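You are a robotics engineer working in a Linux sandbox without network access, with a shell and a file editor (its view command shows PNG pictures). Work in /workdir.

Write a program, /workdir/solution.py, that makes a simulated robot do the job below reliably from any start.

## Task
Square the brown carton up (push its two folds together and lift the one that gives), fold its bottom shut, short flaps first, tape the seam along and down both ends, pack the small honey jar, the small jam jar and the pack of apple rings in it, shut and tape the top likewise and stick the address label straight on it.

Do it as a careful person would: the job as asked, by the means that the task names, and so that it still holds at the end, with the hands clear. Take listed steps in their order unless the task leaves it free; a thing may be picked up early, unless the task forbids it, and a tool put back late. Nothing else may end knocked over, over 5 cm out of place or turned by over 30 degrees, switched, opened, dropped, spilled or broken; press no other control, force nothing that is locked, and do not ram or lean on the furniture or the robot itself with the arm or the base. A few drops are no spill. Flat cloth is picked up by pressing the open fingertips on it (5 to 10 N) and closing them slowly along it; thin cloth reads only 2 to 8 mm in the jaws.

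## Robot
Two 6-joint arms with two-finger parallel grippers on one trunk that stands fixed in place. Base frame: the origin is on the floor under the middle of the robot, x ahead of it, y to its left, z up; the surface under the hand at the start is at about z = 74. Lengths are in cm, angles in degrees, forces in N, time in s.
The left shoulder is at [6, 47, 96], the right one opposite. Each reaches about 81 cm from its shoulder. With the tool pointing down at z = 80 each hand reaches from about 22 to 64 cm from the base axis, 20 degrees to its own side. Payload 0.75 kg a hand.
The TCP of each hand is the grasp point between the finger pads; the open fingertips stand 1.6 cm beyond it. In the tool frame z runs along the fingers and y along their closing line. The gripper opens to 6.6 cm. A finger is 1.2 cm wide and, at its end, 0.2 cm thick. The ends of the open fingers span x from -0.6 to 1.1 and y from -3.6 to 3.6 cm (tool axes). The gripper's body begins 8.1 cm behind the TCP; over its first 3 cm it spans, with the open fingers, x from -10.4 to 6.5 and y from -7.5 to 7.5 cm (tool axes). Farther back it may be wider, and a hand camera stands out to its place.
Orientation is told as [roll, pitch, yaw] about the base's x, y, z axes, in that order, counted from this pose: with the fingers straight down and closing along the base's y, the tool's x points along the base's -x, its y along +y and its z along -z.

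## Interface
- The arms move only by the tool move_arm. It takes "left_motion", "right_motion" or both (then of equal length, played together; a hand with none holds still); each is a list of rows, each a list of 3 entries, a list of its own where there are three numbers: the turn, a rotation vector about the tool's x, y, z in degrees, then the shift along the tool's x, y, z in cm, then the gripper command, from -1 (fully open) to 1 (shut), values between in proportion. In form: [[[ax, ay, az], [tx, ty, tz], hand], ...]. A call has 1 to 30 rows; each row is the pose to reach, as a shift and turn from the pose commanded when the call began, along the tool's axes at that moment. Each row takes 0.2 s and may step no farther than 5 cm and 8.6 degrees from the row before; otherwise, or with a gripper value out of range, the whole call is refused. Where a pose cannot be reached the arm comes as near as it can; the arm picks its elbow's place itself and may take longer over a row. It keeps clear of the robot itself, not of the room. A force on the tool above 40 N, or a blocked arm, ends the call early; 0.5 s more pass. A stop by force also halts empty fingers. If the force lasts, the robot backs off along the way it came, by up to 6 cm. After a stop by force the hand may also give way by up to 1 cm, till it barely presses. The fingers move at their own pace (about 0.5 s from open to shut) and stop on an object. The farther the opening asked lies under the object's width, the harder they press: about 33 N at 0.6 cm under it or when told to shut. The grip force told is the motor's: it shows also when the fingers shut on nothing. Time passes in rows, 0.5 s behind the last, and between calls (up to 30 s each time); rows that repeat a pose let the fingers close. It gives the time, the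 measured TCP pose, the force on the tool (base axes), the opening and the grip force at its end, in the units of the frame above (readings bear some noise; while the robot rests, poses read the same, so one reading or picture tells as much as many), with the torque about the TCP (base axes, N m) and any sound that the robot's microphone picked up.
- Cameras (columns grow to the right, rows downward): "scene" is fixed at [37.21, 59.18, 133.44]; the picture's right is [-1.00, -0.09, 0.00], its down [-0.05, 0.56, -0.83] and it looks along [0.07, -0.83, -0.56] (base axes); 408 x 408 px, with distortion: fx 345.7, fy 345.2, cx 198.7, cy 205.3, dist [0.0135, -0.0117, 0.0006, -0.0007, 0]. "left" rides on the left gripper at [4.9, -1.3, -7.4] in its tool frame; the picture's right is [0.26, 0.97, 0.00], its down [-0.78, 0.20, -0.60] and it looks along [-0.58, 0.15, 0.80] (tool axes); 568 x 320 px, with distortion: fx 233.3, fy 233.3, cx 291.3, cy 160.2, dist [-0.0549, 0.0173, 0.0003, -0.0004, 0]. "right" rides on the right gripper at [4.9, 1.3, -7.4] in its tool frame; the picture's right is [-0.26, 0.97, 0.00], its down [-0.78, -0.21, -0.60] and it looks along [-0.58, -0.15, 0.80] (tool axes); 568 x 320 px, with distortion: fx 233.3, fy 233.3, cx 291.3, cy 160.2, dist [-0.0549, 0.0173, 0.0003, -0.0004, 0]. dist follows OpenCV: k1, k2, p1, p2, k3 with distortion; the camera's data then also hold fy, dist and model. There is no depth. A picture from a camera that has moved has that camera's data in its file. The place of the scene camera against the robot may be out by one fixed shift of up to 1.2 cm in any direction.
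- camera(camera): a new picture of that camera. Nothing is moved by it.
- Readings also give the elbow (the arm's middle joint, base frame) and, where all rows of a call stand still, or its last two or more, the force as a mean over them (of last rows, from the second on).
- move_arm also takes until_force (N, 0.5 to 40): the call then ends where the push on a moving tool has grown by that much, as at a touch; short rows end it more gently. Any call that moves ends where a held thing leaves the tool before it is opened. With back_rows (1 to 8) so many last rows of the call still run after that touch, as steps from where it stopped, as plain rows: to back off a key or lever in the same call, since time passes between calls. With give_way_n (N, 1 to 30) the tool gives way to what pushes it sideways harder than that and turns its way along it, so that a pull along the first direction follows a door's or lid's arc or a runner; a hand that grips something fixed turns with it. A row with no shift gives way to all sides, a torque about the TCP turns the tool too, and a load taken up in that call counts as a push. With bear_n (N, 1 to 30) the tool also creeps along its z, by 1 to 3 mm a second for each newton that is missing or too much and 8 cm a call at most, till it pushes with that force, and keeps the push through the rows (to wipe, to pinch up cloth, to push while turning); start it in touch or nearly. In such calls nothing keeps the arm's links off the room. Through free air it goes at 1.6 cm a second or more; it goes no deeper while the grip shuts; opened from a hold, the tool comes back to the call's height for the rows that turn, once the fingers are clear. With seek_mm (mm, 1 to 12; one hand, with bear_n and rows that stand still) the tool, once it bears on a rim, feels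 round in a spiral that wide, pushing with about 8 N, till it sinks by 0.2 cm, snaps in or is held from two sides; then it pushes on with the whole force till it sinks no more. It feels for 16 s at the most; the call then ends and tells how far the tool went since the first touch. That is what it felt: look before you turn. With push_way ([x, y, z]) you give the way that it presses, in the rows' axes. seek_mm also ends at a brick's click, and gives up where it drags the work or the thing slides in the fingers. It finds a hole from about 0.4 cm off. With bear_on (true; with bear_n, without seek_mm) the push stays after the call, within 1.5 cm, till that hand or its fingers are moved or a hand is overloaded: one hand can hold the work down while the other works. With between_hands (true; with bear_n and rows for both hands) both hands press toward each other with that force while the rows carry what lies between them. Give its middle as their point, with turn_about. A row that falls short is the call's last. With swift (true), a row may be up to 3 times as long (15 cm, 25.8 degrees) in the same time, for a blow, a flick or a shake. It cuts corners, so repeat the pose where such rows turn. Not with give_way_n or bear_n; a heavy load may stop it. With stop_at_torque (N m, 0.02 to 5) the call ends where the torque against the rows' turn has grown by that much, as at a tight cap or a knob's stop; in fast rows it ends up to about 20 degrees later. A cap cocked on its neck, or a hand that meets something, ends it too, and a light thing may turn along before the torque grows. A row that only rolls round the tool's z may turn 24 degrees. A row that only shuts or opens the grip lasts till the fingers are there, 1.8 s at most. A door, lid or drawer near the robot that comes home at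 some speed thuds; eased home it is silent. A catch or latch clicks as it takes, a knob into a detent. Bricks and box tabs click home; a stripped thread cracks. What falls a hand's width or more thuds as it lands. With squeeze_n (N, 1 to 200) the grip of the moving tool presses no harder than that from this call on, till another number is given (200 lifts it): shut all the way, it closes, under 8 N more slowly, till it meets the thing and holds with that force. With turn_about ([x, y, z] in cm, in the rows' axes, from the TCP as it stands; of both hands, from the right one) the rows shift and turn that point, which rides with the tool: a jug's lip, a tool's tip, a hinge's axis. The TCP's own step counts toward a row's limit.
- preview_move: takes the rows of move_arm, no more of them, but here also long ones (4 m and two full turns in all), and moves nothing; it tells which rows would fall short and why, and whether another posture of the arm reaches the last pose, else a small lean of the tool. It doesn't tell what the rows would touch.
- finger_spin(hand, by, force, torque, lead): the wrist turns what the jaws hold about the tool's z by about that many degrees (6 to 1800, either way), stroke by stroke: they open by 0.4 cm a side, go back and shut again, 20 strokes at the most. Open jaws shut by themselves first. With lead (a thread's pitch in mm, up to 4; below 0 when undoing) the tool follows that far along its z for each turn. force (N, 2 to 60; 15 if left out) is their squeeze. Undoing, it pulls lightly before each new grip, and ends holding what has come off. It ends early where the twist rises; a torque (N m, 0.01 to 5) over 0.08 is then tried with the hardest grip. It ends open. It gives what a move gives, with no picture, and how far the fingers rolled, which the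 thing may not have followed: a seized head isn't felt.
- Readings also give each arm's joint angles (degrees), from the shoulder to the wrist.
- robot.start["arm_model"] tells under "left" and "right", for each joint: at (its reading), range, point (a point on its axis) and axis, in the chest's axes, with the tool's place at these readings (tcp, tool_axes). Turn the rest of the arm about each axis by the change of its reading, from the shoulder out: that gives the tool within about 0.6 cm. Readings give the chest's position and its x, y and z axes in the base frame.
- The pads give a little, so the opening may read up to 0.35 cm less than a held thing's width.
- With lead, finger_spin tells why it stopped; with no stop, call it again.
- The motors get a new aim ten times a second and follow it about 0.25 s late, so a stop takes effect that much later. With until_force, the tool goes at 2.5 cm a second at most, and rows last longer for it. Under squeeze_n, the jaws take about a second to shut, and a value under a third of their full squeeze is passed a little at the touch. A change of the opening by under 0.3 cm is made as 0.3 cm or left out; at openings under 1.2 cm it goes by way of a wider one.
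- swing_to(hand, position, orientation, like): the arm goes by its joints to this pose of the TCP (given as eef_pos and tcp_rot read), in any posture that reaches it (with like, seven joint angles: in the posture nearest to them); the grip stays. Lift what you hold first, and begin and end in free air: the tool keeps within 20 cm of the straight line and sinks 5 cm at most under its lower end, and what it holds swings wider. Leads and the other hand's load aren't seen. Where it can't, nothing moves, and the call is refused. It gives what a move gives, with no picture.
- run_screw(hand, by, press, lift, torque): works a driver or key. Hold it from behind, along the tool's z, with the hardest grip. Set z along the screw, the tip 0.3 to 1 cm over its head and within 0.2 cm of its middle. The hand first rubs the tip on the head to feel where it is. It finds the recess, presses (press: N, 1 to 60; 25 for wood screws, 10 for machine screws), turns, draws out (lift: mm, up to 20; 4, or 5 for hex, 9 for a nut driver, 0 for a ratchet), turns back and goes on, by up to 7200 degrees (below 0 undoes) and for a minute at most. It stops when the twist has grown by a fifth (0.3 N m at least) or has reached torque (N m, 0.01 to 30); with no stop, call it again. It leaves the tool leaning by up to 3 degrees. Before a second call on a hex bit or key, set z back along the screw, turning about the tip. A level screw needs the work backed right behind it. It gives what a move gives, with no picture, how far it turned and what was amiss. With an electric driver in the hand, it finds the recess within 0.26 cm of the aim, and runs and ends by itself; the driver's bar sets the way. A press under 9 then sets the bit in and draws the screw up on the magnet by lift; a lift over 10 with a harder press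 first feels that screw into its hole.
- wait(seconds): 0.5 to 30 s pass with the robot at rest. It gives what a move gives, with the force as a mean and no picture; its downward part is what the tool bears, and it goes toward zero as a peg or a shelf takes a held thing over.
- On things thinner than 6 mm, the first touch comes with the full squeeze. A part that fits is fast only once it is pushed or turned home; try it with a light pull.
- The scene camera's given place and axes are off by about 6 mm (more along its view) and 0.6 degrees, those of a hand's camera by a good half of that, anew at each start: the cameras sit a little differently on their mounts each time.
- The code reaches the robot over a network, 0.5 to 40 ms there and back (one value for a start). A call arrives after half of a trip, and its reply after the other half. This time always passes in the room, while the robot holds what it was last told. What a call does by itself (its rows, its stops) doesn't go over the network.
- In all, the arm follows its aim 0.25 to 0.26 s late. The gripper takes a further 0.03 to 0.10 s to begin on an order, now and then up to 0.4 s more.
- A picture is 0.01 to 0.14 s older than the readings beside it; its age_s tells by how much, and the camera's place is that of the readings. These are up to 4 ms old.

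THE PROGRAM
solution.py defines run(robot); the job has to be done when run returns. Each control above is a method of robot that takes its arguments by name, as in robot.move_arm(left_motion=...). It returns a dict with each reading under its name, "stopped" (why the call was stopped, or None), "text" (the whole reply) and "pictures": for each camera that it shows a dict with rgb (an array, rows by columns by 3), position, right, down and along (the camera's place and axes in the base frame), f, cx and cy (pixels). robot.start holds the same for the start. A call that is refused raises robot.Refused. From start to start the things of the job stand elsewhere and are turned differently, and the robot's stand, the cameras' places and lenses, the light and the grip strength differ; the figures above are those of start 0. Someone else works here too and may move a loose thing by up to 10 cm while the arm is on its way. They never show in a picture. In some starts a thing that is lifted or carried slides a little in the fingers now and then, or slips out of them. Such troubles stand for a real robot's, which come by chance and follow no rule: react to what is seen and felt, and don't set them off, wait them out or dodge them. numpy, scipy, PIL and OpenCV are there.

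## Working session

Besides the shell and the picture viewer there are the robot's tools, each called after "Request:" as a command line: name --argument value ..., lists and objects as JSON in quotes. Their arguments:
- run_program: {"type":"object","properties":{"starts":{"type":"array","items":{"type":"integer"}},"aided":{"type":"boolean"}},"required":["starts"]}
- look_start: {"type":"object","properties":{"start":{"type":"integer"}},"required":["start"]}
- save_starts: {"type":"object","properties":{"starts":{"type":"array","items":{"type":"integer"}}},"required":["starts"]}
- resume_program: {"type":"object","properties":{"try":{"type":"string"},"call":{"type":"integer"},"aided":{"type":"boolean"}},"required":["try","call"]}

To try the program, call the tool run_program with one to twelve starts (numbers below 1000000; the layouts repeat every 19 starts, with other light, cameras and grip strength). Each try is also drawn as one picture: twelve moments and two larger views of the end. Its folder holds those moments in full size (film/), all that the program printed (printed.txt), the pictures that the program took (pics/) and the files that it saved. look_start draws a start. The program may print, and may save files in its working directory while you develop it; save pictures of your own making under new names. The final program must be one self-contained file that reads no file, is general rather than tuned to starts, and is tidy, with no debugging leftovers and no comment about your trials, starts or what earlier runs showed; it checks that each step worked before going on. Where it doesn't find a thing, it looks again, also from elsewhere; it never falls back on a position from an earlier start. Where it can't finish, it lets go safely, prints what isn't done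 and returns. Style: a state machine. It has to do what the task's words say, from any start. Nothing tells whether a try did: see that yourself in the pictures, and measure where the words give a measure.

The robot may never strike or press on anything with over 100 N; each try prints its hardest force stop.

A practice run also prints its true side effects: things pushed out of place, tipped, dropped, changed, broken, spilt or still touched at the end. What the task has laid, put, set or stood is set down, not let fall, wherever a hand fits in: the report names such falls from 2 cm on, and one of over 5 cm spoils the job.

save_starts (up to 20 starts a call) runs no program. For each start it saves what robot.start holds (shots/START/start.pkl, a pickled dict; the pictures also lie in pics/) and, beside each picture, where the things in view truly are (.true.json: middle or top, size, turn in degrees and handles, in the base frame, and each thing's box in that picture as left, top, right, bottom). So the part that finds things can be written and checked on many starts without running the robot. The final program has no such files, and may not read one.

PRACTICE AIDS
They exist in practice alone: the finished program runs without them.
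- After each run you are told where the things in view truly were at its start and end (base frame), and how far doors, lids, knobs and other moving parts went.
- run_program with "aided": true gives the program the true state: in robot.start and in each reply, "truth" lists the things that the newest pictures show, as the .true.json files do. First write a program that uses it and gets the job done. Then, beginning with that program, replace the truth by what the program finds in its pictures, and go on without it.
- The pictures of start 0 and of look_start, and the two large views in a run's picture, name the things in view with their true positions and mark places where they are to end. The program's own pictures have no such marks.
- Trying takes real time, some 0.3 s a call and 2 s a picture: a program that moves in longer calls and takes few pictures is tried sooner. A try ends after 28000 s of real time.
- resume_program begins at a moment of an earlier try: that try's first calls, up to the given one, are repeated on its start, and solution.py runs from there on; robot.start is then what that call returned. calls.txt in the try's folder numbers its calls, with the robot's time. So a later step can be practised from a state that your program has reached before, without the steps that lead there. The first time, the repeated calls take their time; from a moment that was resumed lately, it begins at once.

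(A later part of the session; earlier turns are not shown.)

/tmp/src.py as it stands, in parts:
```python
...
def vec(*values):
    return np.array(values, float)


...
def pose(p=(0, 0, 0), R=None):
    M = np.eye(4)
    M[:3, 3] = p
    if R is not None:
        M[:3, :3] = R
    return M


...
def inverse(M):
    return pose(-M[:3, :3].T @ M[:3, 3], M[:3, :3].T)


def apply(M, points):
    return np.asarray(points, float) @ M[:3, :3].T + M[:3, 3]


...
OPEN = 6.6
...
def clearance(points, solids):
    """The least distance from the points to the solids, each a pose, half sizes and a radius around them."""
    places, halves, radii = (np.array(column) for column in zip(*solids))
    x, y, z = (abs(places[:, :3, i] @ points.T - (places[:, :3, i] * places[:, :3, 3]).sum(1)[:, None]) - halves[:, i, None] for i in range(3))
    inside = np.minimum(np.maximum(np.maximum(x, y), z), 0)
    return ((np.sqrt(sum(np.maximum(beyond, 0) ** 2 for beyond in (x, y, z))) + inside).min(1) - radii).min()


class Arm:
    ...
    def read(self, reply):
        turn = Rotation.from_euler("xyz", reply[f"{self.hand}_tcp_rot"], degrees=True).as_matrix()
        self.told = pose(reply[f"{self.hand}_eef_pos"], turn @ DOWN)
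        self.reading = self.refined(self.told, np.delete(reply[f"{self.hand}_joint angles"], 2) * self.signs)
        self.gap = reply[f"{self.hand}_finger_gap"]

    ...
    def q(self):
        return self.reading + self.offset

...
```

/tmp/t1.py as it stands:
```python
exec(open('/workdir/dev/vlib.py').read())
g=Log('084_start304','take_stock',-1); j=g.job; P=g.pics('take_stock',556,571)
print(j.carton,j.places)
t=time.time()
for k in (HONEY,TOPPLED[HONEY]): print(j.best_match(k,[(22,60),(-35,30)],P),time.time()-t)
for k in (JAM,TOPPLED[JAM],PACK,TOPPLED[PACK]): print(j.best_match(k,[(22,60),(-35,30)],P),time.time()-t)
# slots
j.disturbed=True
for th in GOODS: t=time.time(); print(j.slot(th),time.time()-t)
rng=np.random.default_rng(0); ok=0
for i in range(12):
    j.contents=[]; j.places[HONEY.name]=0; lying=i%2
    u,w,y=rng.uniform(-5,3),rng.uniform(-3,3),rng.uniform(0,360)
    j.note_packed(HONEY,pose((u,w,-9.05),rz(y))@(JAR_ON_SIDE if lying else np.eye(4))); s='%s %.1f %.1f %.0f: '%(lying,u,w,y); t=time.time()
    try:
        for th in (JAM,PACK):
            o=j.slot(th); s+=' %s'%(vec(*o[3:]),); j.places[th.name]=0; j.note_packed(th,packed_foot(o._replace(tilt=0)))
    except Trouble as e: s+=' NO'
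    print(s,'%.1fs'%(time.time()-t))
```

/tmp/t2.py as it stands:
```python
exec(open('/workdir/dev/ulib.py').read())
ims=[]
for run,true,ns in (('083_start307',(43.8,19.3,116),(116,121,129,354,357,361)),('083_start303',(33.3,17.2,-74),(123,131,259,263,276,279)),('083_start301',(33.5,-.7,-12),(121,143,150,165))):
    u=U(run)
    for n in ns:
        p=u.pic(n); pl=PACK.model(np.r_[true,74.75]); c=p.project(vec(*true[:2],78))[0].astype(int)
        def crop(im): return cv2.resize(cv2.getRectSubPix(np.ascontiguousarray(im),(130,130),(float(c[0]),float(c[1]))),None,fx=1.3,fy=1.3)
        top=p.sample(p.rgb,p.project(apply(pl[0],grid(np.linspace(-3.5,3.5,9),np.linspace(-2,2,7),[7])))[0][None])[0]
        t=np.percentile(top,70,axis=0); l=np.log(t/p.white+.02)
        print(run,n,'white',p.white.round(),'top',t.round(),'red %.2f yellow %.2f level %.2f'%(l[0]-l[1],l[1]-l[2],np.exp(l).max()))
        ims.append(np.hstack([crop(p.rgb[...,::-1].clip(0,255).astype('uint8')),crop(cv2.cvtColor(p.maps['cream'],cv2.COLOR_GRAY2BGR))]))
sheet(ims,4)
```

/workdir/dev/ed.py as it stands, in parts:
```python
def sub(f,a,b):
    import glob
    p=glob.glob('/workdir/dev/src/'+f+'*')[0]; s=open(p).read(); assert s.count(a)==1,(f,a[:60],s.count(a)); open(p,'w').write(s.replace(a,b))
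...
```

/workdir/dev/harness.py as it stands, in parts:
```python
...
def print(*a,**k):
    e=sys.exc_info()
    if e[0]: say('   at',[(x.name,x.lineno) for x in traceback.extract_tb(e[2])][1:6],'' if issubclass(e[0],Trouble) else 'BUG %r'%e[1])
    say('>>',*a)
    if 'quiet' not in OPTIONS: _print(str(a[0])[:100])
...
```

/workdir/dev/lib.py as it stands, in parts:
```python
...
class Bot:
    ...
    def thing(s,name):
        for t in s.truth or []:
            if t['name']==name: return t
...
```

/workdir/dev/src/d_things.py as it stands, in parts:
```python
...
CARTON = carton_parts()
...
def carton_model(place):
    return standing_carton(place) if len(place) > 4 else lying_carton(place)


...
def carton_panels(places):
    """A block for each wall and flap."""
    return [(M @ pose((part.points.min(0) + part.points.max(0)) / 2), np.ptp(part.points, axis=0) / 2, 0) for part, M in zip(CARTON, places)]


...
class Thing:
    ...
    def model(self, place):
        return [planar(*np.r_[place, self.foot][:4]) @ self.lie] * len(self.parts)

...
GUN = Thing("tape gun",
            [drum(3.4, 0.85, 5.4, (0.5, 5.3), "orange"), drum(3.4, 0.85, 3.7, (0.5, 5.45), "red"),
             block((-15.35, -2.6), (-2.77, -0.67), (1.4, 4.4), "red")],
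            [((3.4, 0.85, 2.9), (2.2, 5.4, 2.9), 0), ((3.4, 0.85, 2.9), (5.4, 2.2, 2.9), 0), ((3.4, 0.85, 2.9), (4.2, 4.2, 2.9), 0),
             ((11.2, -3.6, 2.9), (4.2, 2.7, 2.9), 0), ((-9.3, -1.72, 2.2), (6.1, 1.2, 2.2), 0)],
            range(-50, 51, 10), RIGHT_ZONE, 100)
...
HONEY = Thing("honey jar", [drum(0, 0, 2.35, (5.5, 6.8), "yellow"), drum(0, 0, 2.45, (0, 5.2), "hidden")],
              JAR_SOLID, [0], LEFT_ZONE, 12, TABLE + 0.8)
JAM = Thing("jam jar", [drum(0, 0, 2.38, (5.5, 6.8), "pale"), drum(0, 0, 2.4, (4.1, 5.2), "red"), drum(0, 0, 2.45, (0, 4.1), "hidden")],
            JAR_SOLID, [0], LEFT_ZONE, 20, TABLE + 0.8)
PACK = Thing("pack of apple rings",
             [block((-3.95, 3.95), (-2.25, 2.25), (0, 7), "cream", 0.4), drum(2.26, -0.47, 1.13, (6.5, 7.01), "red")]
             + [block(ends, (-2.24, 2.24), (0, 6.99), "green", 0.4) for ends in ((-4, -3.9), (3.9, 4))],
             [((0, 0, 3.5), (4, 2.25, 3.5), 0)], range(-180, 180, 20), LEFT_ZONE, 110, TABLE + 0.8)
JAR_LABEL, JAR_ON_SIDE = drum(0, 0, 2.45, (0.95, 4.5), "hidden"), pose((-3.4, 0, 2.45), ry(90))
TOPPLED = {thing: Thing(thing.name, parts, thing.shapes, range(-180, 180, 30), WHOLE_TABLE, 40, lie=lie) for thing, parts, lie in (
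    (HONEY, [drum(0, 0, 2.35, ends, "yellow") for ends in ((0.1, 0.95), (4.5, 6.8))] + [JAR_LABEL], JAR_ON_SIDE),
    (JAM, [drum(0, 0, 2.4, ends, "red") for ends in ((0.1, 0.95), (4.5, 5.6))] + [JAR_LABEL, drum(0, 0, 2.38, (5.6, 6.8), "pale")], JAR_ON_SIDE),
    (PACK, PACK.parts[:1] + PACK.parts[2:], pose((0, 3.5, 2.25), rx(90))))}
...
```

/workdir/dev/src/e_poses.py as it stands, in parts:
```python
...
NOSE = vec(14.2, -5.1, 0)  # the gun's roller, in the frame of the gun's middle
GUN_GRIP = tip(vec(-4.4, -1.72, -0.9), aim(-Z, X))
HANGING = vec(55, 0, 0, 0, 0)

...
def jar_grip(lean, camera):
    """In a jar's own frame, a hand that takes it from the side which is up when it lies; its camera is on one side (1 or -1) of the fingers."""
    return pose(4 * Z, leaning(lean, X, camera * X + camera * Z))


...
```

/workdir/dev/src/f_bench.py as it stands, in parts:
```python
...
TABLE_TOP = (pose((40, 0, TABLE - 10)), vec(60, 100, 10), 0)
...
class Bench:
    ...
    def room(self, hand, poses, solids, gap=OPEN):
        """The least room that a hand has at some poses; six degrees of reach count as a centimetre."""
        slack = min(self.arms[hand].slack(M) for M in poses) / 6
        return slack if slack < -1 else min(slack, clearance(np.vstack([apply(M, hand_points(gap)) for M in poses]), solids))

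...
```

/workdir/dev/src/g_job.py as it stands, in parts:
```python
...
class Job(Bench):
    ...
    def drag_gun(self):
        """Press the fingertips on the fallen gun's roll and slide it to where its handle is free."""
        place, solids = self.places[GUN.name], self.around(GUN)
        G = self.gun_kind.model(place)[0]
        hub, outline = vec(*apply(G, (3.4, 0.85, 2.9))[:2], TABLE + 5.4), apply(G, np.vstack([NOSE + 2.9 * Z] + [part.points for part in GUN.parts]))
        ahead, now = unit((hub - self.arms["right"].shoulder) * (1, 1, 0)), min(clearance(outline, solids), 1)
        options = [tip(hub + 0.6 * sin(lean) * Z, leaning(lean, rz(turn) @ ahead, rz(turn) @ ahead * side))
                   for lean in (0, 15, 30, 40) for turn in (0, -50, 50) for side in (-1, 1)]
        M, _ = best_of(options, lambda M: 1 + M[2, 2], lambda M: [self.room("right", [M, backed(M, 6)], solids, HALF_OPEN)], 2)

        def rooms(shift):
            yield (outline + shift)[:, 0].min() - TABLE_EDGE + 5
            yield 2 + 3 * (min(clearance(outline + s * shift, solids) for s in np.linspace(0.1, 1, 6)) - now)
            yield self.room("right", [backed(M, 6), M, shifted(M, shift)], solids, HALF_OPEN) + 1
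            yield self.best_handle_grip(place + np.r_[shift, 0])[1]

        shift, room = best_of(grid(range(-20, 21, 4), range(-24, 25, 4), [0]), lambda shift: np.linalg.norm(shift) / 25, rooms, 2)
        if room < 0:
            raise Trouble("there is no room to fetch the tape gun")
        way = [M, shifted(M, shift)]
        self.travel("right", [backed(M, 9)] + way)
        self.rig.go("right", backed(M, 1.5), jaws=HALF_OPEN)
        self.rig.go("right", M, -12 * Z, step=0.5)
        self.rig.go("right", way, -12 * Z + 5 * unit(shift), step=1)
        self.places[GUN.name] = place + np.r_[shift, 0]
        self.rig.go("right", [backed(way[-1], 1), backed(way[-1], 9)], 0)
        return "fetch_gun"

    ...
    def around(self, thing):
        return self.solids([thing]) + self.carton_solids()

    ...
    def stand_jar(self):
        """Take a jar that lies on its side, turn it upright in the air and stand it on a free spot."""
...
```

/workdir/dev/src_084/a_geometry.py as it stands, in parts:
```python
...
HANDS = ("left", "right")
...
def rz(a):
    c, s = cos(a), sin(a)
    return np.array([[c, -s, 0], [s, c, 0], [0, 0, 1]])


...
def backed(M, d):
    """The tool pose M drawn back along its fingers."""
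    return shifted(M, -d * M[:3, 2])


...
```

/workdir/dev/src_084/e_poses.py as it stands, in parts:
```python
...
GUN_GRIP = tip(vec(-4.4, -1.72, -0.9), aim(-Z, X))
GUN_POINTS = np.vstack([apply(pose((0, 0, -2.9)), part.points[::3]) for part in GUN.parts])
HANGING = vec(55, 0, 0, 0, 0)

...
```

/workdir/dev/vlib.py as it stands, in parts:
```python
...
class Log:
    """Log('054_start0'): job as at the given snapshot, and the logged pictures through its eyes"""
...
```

```bash
cd /workdir; python3 - <<'E'
exec(open('/workdir/dev/ed.py').read())
sub('e','''HANGING = vec(55''','''GUN_POINTS = np.vstack([apply(pose((0, 0, -2.9)), part.points[::3]) for part in GUN.parts])
HANGING = vec(55''')
sub('g','''apply(G, np.vstack([NOSE + 2.9 * Z] + [part.points for part in GUN.parts]))''','''apply(G, np.vstack([GUN_POINTS, NOSE]) + 2.9 * Z)''')
sub('d','''    """A block for each wall and flap."""
    return [(M @ pose((part.points.min(0) + part.points.max(0)) / 2), np.ptp(part.points, axis=0) / 2, 0) for part, M in zip(CARTON, places)]
''','''    """A block for each wall and flap, thickened on the outside."""
    return [(M @ pose(part.points.mean(0) - 1.5 * Z), np.ptp(part.points, axis=0) / 2 + 1.5 * Z, 0) for part, M in zip(CARTON, places)]
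''')
sub('d','WHOLE_TABLE, 40, lie=lie) for thing, parts, lie in (','WHOLE_TABLE, max(thing.quality, 25), lie=lie)\n           for thing, parts, lie in (')
E
sed -n '/^JAR_LABEL/,/^BOARD/p' dev/src/d_things.py
python3 - <<'E'
s=open('/tmp/t1.py').read()
s=s[:s.index('for k in (HONEY')]+s[s.index('# slots'):]
s=s.replace("# slots","print([(apply(inverse(j.frame),M[:3,3]).round(1),h.round(1)) for M,h,r in carton_panels(carton_model(j.carton))][:6])")
s+='''
# stand_jar feasibility
class Stop(Exception): pass
def co(hand,thing,M,N): raise Stop('%s lean %.0f>%.0f N %s'%(hand,np.degrees(np.arccos(-M[2,2])),np.degrees(np.arccos(-N[2,2])),N[:3,3].round()))
j.carry_over=co; j.good=HONEY; j.places=dict(g.snap['job']['places'],**{JAM.name:vec(39.3,12.2,0,74.7),PACK.name:vec(31.8,11.4,-83,74.7)}); n=0
for i in range(40):
    p=vec(rng.uniform(27,52),rng.uniform(-8,22),rng.uniform(-180,180),74) if i else vec(27.9,-3.4,-128,74)
    pts=apply(TOPPLED[HONEY].model(p)[0],np.vstack([q.points for q in TOPPLED[HONEY].parts]))
    c=clearance(pts,j.around(HONEY))
    if c<0: continue
    j.places[HONEY.name]=p; t=time.time()
    try: j.stand_jar()
    except Exception as e: print(p.round(),'%.1f'%c,repr(e),'%.1fs'%(time.time()-t))
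'''
open('/tmp/t2.py','w').write(s)
E
python3 /tmp/t2.py
```

```text
JAR_LABEL, JAR_ON_SIDE = drum(0, 0, 2.45, (0.95, 4.5), "hidden"), pose((-3.4, 0, 2.45), ry(90))
TOPPLED = {thing: Thing(thing.name, parts, thing.shapes, range(-180, 180, 30), WHOLE_TABLE, max(thing.quality, 25), lie=lie)
           for thing, parts, lie in (
    (HONEY, [drum(0, 0, 2.35, ends, "yellow") for ends in ((0.1, 0.95), (4.5, 6.8))] + [JAR_LABEL], JAR_ON_SIDE),
    (JAM, [drum(0, 0, 2.4, ends, "red") for ends in ((0.1, 0.95), (4.5, 5.6))] + [JAR_LABEL, drum(0, 0, 2.38, (5.6, 6.8), "pale")], JAR_ON_SIDE),
    (PACK, PACK.parts[:1] + PACK.parts[2:], pose((0, 3.5, 2.25), rx(90))))}
BOARD = Thing("board", [block((-5, 5), (-10, 10), (0, 0.8), "blue"), block((-2.5, 2.5), (-9.6, 9.6), (0.8, 7.6), "hidden")],
[ 39.13 -16.92 -50.43  83.77  89.41   2.18   0.21  -0.43   0.35] {'tape gun': array([ 44.7 , -47.78,   5.56,  74.16]), 'label feeder': array([ 58.18,  11.7 , -86.23,  73.86]), 'board': array([ 39.14,  12.35, -84.11,  73.78]), 'pack of apple rings': array([ 31.8 ,  11.47, -83.02,  74.65]), 'honey jar': array([ 31.86,   1.66, 100.81,  73.97]), 'jam jar': array([39.32, 12.26,  3.19, 74.52])}
[(array([-0.1,  8.7, -4.8]), array([10. ,  4.8,  1.7])), (array([-0.1,  8.5,  3.6]), array([10. ,  3.6,  1.7])), (array([ -0.1,   3.6, -11.1]), array([10. ,  3.6,  1.7])), (array([11.7,  0. , -4.8]), array([7. , 4.4, 1.7])), (array([11.7,  0. ,  3.2]), array([6.6, 3.6, 1.7])), (array([  6.6,  -0. , -10.7]), array([6.6, 3.6, 1.7]))]
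Good(height=6.8, width=4.7, squeeze=15, u=-4.6, w=3.8, yaw=0, lean=-4, tilt=11) 0.061307430267333984
Good(height=6.8, width=4.7, squeeze=15, u=np.float64(-4.0), w=np.float64(-1.0), yaw=np.float64(0.0), lean=4, tilt=10) 0.022480487823486328
Good(height=7.0, width=4.5, squeeze=8, u=3.9, w=1.1, yaw=-7, lean=0, tilt=-8) 0.00910186767578125
0 0.1 -1.4 15:  [-5.  2.  8. -4. 10.] [  6.   2.   8.  12. -10.] 0.4s
1 -4.9 1.9 329:  [  2.  -1.  -8.   4. -10.] [  7.   2.   8.  12. -10.] 0.5s
0 -0.1 1.4 196:  [-7.  0.  0.  4. 10.] [  7.   1.   0.  -4. -10.] 0.8s
1 2.5 1.9 1:  [-6. -1.  0.  4. 10.] [  7.   2.   0.  -4. -10.] 0.7s
0 1.9 -2.8 263:  [-5. -1.  0.  4. 10.] [  7.   2.   8.  12. -10.] 0.4s
1 -3.6 2.2 195:  [  4.  -1.  -8.   4. -10.] [-1.  2. -8. -4.  0.] 0.6s
0 -2.6 -0.5 10:  [ 2.  3. -8. -4.  0.] [  7.   0.  -8.  -4. -10.] 0.6s
1 -4.0 1.0 233:  [  2.  -1.  -8.   4. -10.] [  7.   2.   8.  12. -10.] 0.5s
0 -0.1 -0.7 359:  [-5.  3.  8. -4. 10.] [  6.   2.   8.  12. -10.] 0.4s
1 2.8 1.1 234:  [-5. -1.  0.  4. 10.] [ 2.  2.  8. -4.  0.] 0.4s
0 0.5 -0.7 49:  [-5.  3.  0. -4. 10.] [  7.   2.   0.  -4. -10.] 0.5s
1 0.8 0.2 112:  [-5. -1.  0.  4. 10.] [  7.  -1.   0.   4. -10.] 0.4s
[  28.   -3. -128.   74.] 4.1 Trouble('there is no room to stand the honey jar up') 0.0s
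[ 42.   2. -39.  74.] 1.8 Trouble('there is no room to stand the honey jar up') 0.0s
[49. -1. 44. 74.] 5.8 Trouble('there is no room to stand the honey jar up') 0.0s
[  47.   -1. -161.   74.] 4.7 Trouble('there is no room to stand the honey jar up') 0.0s
[  37.   -2. -147.   74.] 0.0 Trouble('there is no room to stand the honey jar up') 0.0s
[42.  1. 62. 74.] 2.7 Stop('left lean 27>63 N [45. 15. 79.]') 0.3s
[ 32.  20. -49.  74.] 0.1 Trouble('there is no room to stand the honey jar up') 0.0s
[38. 21. -0. 74.] 1.2 Stop('left lean 45>45 N [45. 15. 79.]') 0.2s
[50. -5. 82. 74.] 5.1 Trouble('the left hand does not reach [42. -2. 87.]') 0.1s
[  50.   21. -175.   74.] 0.8 Stop('left lean 45>45 N [45. 15. 79.]') 0.1s
[ 49.  21. 165.  74.] 1.1 Stop('left lean 55>35 N [40.  2. 78.]') 0.2s
[ 31.  21. 140.  74.] 1.1 Stop('left lean 35>55 N [32. 20. 78.]') 0.5s
[ 41.  -0. -93.  74.] 0.8 Trouble('there is no room to stand the honey jar up') 0.0s
[  49.   -1. -135.   74.] 5.9 Trouble('there is no room to stand the honey jar up') 0.0s
[51.  3. 19. 74.] 2.3 Trouble('there is no room to stand the honey jar up') 0.0s
[  37.   19. -164.   74.] 0.1 Trouble('there is no room to stand the honey jar up') 0.0s
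[ 48.   4. 119.  74.] 0.1 Trouble('the left hand does not reach [42.  2. 87.]') 0.1s
[  27.    3. -152.   74.] 0.6 Trouble('there is no room to stand the honey jar up') 0.3s
```

```bash
cd /workdir; cat > /tmp/t3.py <<'E'
exec(open('/workdir/dev/vlib.py').read())
g=Log('084_start304','take_stock',-1); j=g.job; rng=np.random.default_rng(0)
j.places=dict(g.snap['job']['places'],**{JAM.name:vec(39.3,12.2,0,74.7),PACK.name:vec(31.8,11.4,-83,74.7)}); n=0
solids=j.around(HONEY)+[TABLE_TOP]
for i in range(70):
    p=vec(rng.uniform(27,52),rng.uniform(-8,12),rng.uniform(-180,180),74) if i else vec(27.9,-3.4,-128,74)
    lying=TOPPLED[HONEY].model(p)[0]
    pts=apply(lying,np.vstack([q.points for q in TOPPLED[HONEY].parts]))
    c=clearance(pts,j.around(HONEY))
    if c<0.5: continue
    s=''
    for hand in HANDS:
        for lean in (25,35,45,55,63,75,90,105,120,135):
            r=max(j.room(hand,[M,backed(M,6)],solids,OPEN) for cam in(1,-1) for roll in(-15,0,15) for M in [lying@pose(R=rz(roll))@jar_grip(lean,cam)])
            s+='#' if r>.3 else '+' if r>-.3 else '.'
        s+=' '
    print(p.round(),'%.1f'%c,s)
E
python3 /tmp/t3.py; sed -n '/^def aim/,/^def grid/p' dev/src/a_geometry.py
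```

```text
[  28.   -3. -128.   74.] 4.1 .....++++# .....+++.. 
[  43.   -3. -165.   74.] 0.6 ......++.. .......... 
[48. -7. 83. 74.] 1.9 .++++..... .......... 
[  34.    0. -170.   74.] 2.8 .+###++++# .+###+.... 
[ 42.  -0. 179.  74.] 1.8 ...++.++.. ...++..... 
[52.  6. 54. 74.] 0.7 ......+++. .........+ 
[  44.   -0. -131.   74.] 3.6 ......+++# .......... 
[ 45.   3. -68.  74.] 1.8 ......#### ......+... 
[ 42.  -1. -39.  74.] 2.2 ......+++# .........+ 
[49. -3. 44. 74.] 5.6 .......... .......... 
[  47.   -3. -161.   74.] 3.3 ......+... .......... 
[ 38.   4. 178.  74.] 0.7 ......++.. .......... 
[51.  1. 93. 74.] 3.4 .++++++... .......+.# 
[ 39.   3. 103.  74.] 1.2 ...+###... ......+... 
[50. -6. 82. 74.] 4.4 .++++..... ......+... 
[ 48.   2. -96.  74.] 3.0 ......+### .....+.... 
[ 40.   1. 155.  74.] 3.1 ..###+++.. ..+##..... 
[ 46.   2. 154.  74.] 2.3 ..+####... ..++...... 
[ 36.   1. 168.  74.] 1.8 .+++++.... .+++++.... 
[  49.   -3. -135.   74.] 5.4 .......... .......... 
[34.  4. 19. 74.] 0.7 ........+# ........+# 
[ 47.   3. -76.  74.] 1.4 ......+### .......... 
[51. -1. 19. 74.] 4.0 .......++. .......+.. 
[ 48.   0. 119.  74.] 4.0 ...###.... .......... 
[  27.   -1. -152.   74.] 3.8 ....+##### ....+###.. 
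[43. -3. 73. 74.] 1.0 .+####.... .......... 
[ 51.  -5. 131.  74.] 6.3 ++###..... .......... 
[ 28.  -0. -25.  74.] 4.4 .....+###+ .....+###+ 
[ 49.   2. -56.  74.] 2.4 .......### .......... 
[  52.   -2. -114.   74.] 5.1 ........+. ....++.... 
[  49.   -3. -129.   74.] 4.9 .......+.. .......... 
[ 51.   4. -65.  74.] 1.7 .......++# .......... 
[ 41.   4. 166.  74.] 0.8 ..+++.++.. ..+++.+... 
def aim(z, x):
    """The orientation whose z lies along z and whose x lies nearest to x."""
    z = unit(z)
    x = unit(x - z * np.dot(x, z))
    return np.column_stack([x, np.cross(z, x), z])


def grid(xs, ys, zs):
```

```bash
cd /workdir; wc -l dev/src/*.py
```

```text
   149 dev/src/a_geometry.py
   338 dev/src/b_robot.py
   320 dev/src/c_vision.py
   124 dev/src/d_things.py
   147 dev/src/e_poses.py
   323 dev/src/f_bench.py
   935 dev/src/g_job.py
  2336 total
```

```bash
cd /workdir; cat dev/ed.py; cat /tmp/t2.py; echo ------; cat /tmp/t3.py
```

```text
def sub(f,a,b):
    import glob
    p=glob.glob('/workdir/dev/src/'+f+'*')[0]; s=open(p).read(); assert s.count(a)==1,(f,a[:60],s.count(a)); open(p,'w').write(s.replace(a,b))
def method(f,name,new):
    """replace a method/function by name"""
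    import glob,re
    p=glob.glob('/workdir/dev/src/'+f+'*')[0]; s=open(p).read()
    m=re.search(r'^( *)def %s\(.*?(?=\n\n+(?:\1(?:def |@|# -)|[A-Za-z#@])|\Z)'%name,s,re.S|re.M); assert m,name
    open(p,'w').write(s[:m.start()]+new.strip('\n')+s[m.end():])
exec(open('/workdir/dev/vlib.py').read())
g=Log('084_start304','take_stock',-1); j=g.job; P=g.pics('take_stock',556,571)
print(j.carton,j.places)
t=time.time()
print([(apply(inverse(j.frame),M[:3,3]).round(1),h.round(1)) for M,h,r in carton_panels(carton_model(j.carton))][:6])
j.disturbed=True
for th in GOODS: t=time.time(); print(j.slot(th),time.time()-t)
rng=np.random.default_rng(0); ok=0
for i in range(12):
    j.contents=[]; j.places[HONEY.name]=0; lying=i%2
    u,w,y=rng.uniform(-5,3),rng.uniform(-3,3),rng.uniform(0,360)
    j.note_packed(HONEY,pose((u,w,-9.05),rz(y))@(JAR_ON_SIDE if lying else np.eye(4))); s='%s %.1f %.1f %.0f: '%(lying,u,w,y); t=time.time()
    try:
        for th in (JAM,PACK):
            o=j.slot(th); s+=' %s'%(vec(*o[3:]),); j.places[th.name]=0; j.note_packed(th,packed_foot(o._replace(tilt=0)))
    except Trouble as e: s+=' NO'
    print(s,'%.1fs'%(time.time()-t))

# stand_jar feasibility
class Stop(Exception): pass
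def co(hand,thing,M,N): raise Stop('%s lean %.0f>%.0f N %s'%(hand,np.degrees(np.arccos(-M[2,2])),np.degrees(np.arccos(-N[2,2])),N[:3,3].round()))
j.carry_over=co; j.good=HONEY; j.places=dict(g.snap['job']['places'],**{JAM.name:vec(39.3,12.2,0,74.7),PACK.name:vec(31.8,11.4,-83,74.7)}); n=0
for i in range(40):
    p=vec(rng.uniform(27,52),rng.uniform(-8,22),rng.uniform(-180,180),74) if i else vec(27.9,-3.4,-128,74)
    pts=apply(TOPPLED[HONEY].model(p)[0],np.vstack([q.points for q in TOPPLED[HONEY].parts]))
    c=clearance(pts,j.around(HONEY))
    if c<0: continue
    j.places[HONEY.name]=p; t=time.time()
    try: j.stand_jar()
    except Exception as e: print(p.round(),'%.1f'%c,repr(e),'%.1fs'%(time.time()-t))
------
exec(open('/workdir/dev/vlib.py').read())
g=Log('084_start304','take_stock',-1); j=g.job; rng=np.random.default_rng(0)
j.places=dict(g.snap['job']['places'],**{JAM.name:vec(39.3,12.2,0,74.7),PACK.name:vec(31.8,11.4,-83,74.7)}); n=0
solids=j.around(HONEY)+[TABLE_TOP]
for i in range(70):
    p=vec(rng.uniform(27,52),rng.uniform(-8,12),rng.uniform(-180,180),74) if i else vec(27.9,-3.4,-128,74)
    lying=TOPPLED[HONEY].model(p)[0]
    pts=apply(lying,np.vstack([q.points for q in TOPPLED[HONEY].parts]))
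    c=clearance(pts,j.around(HONEY))
    if c<0.5: continue
    s=''
    for hand in HANDS:
        for lean in (25,35,45,55,63,75,90,105,120,135):
            r=max(j.room(hand,[M,backed(M,6)],solids,OPEN) for cam in(1,-1) for roll in(-15,0,15) for M in [lying@pose(R=rz(roll))@jar_grip(lean,cam)])
            s+='#' if r>.3 else '+' if r>-.3 else '.'
        s+=' '
    print(p.round(),'%.1f'%c,s)
```

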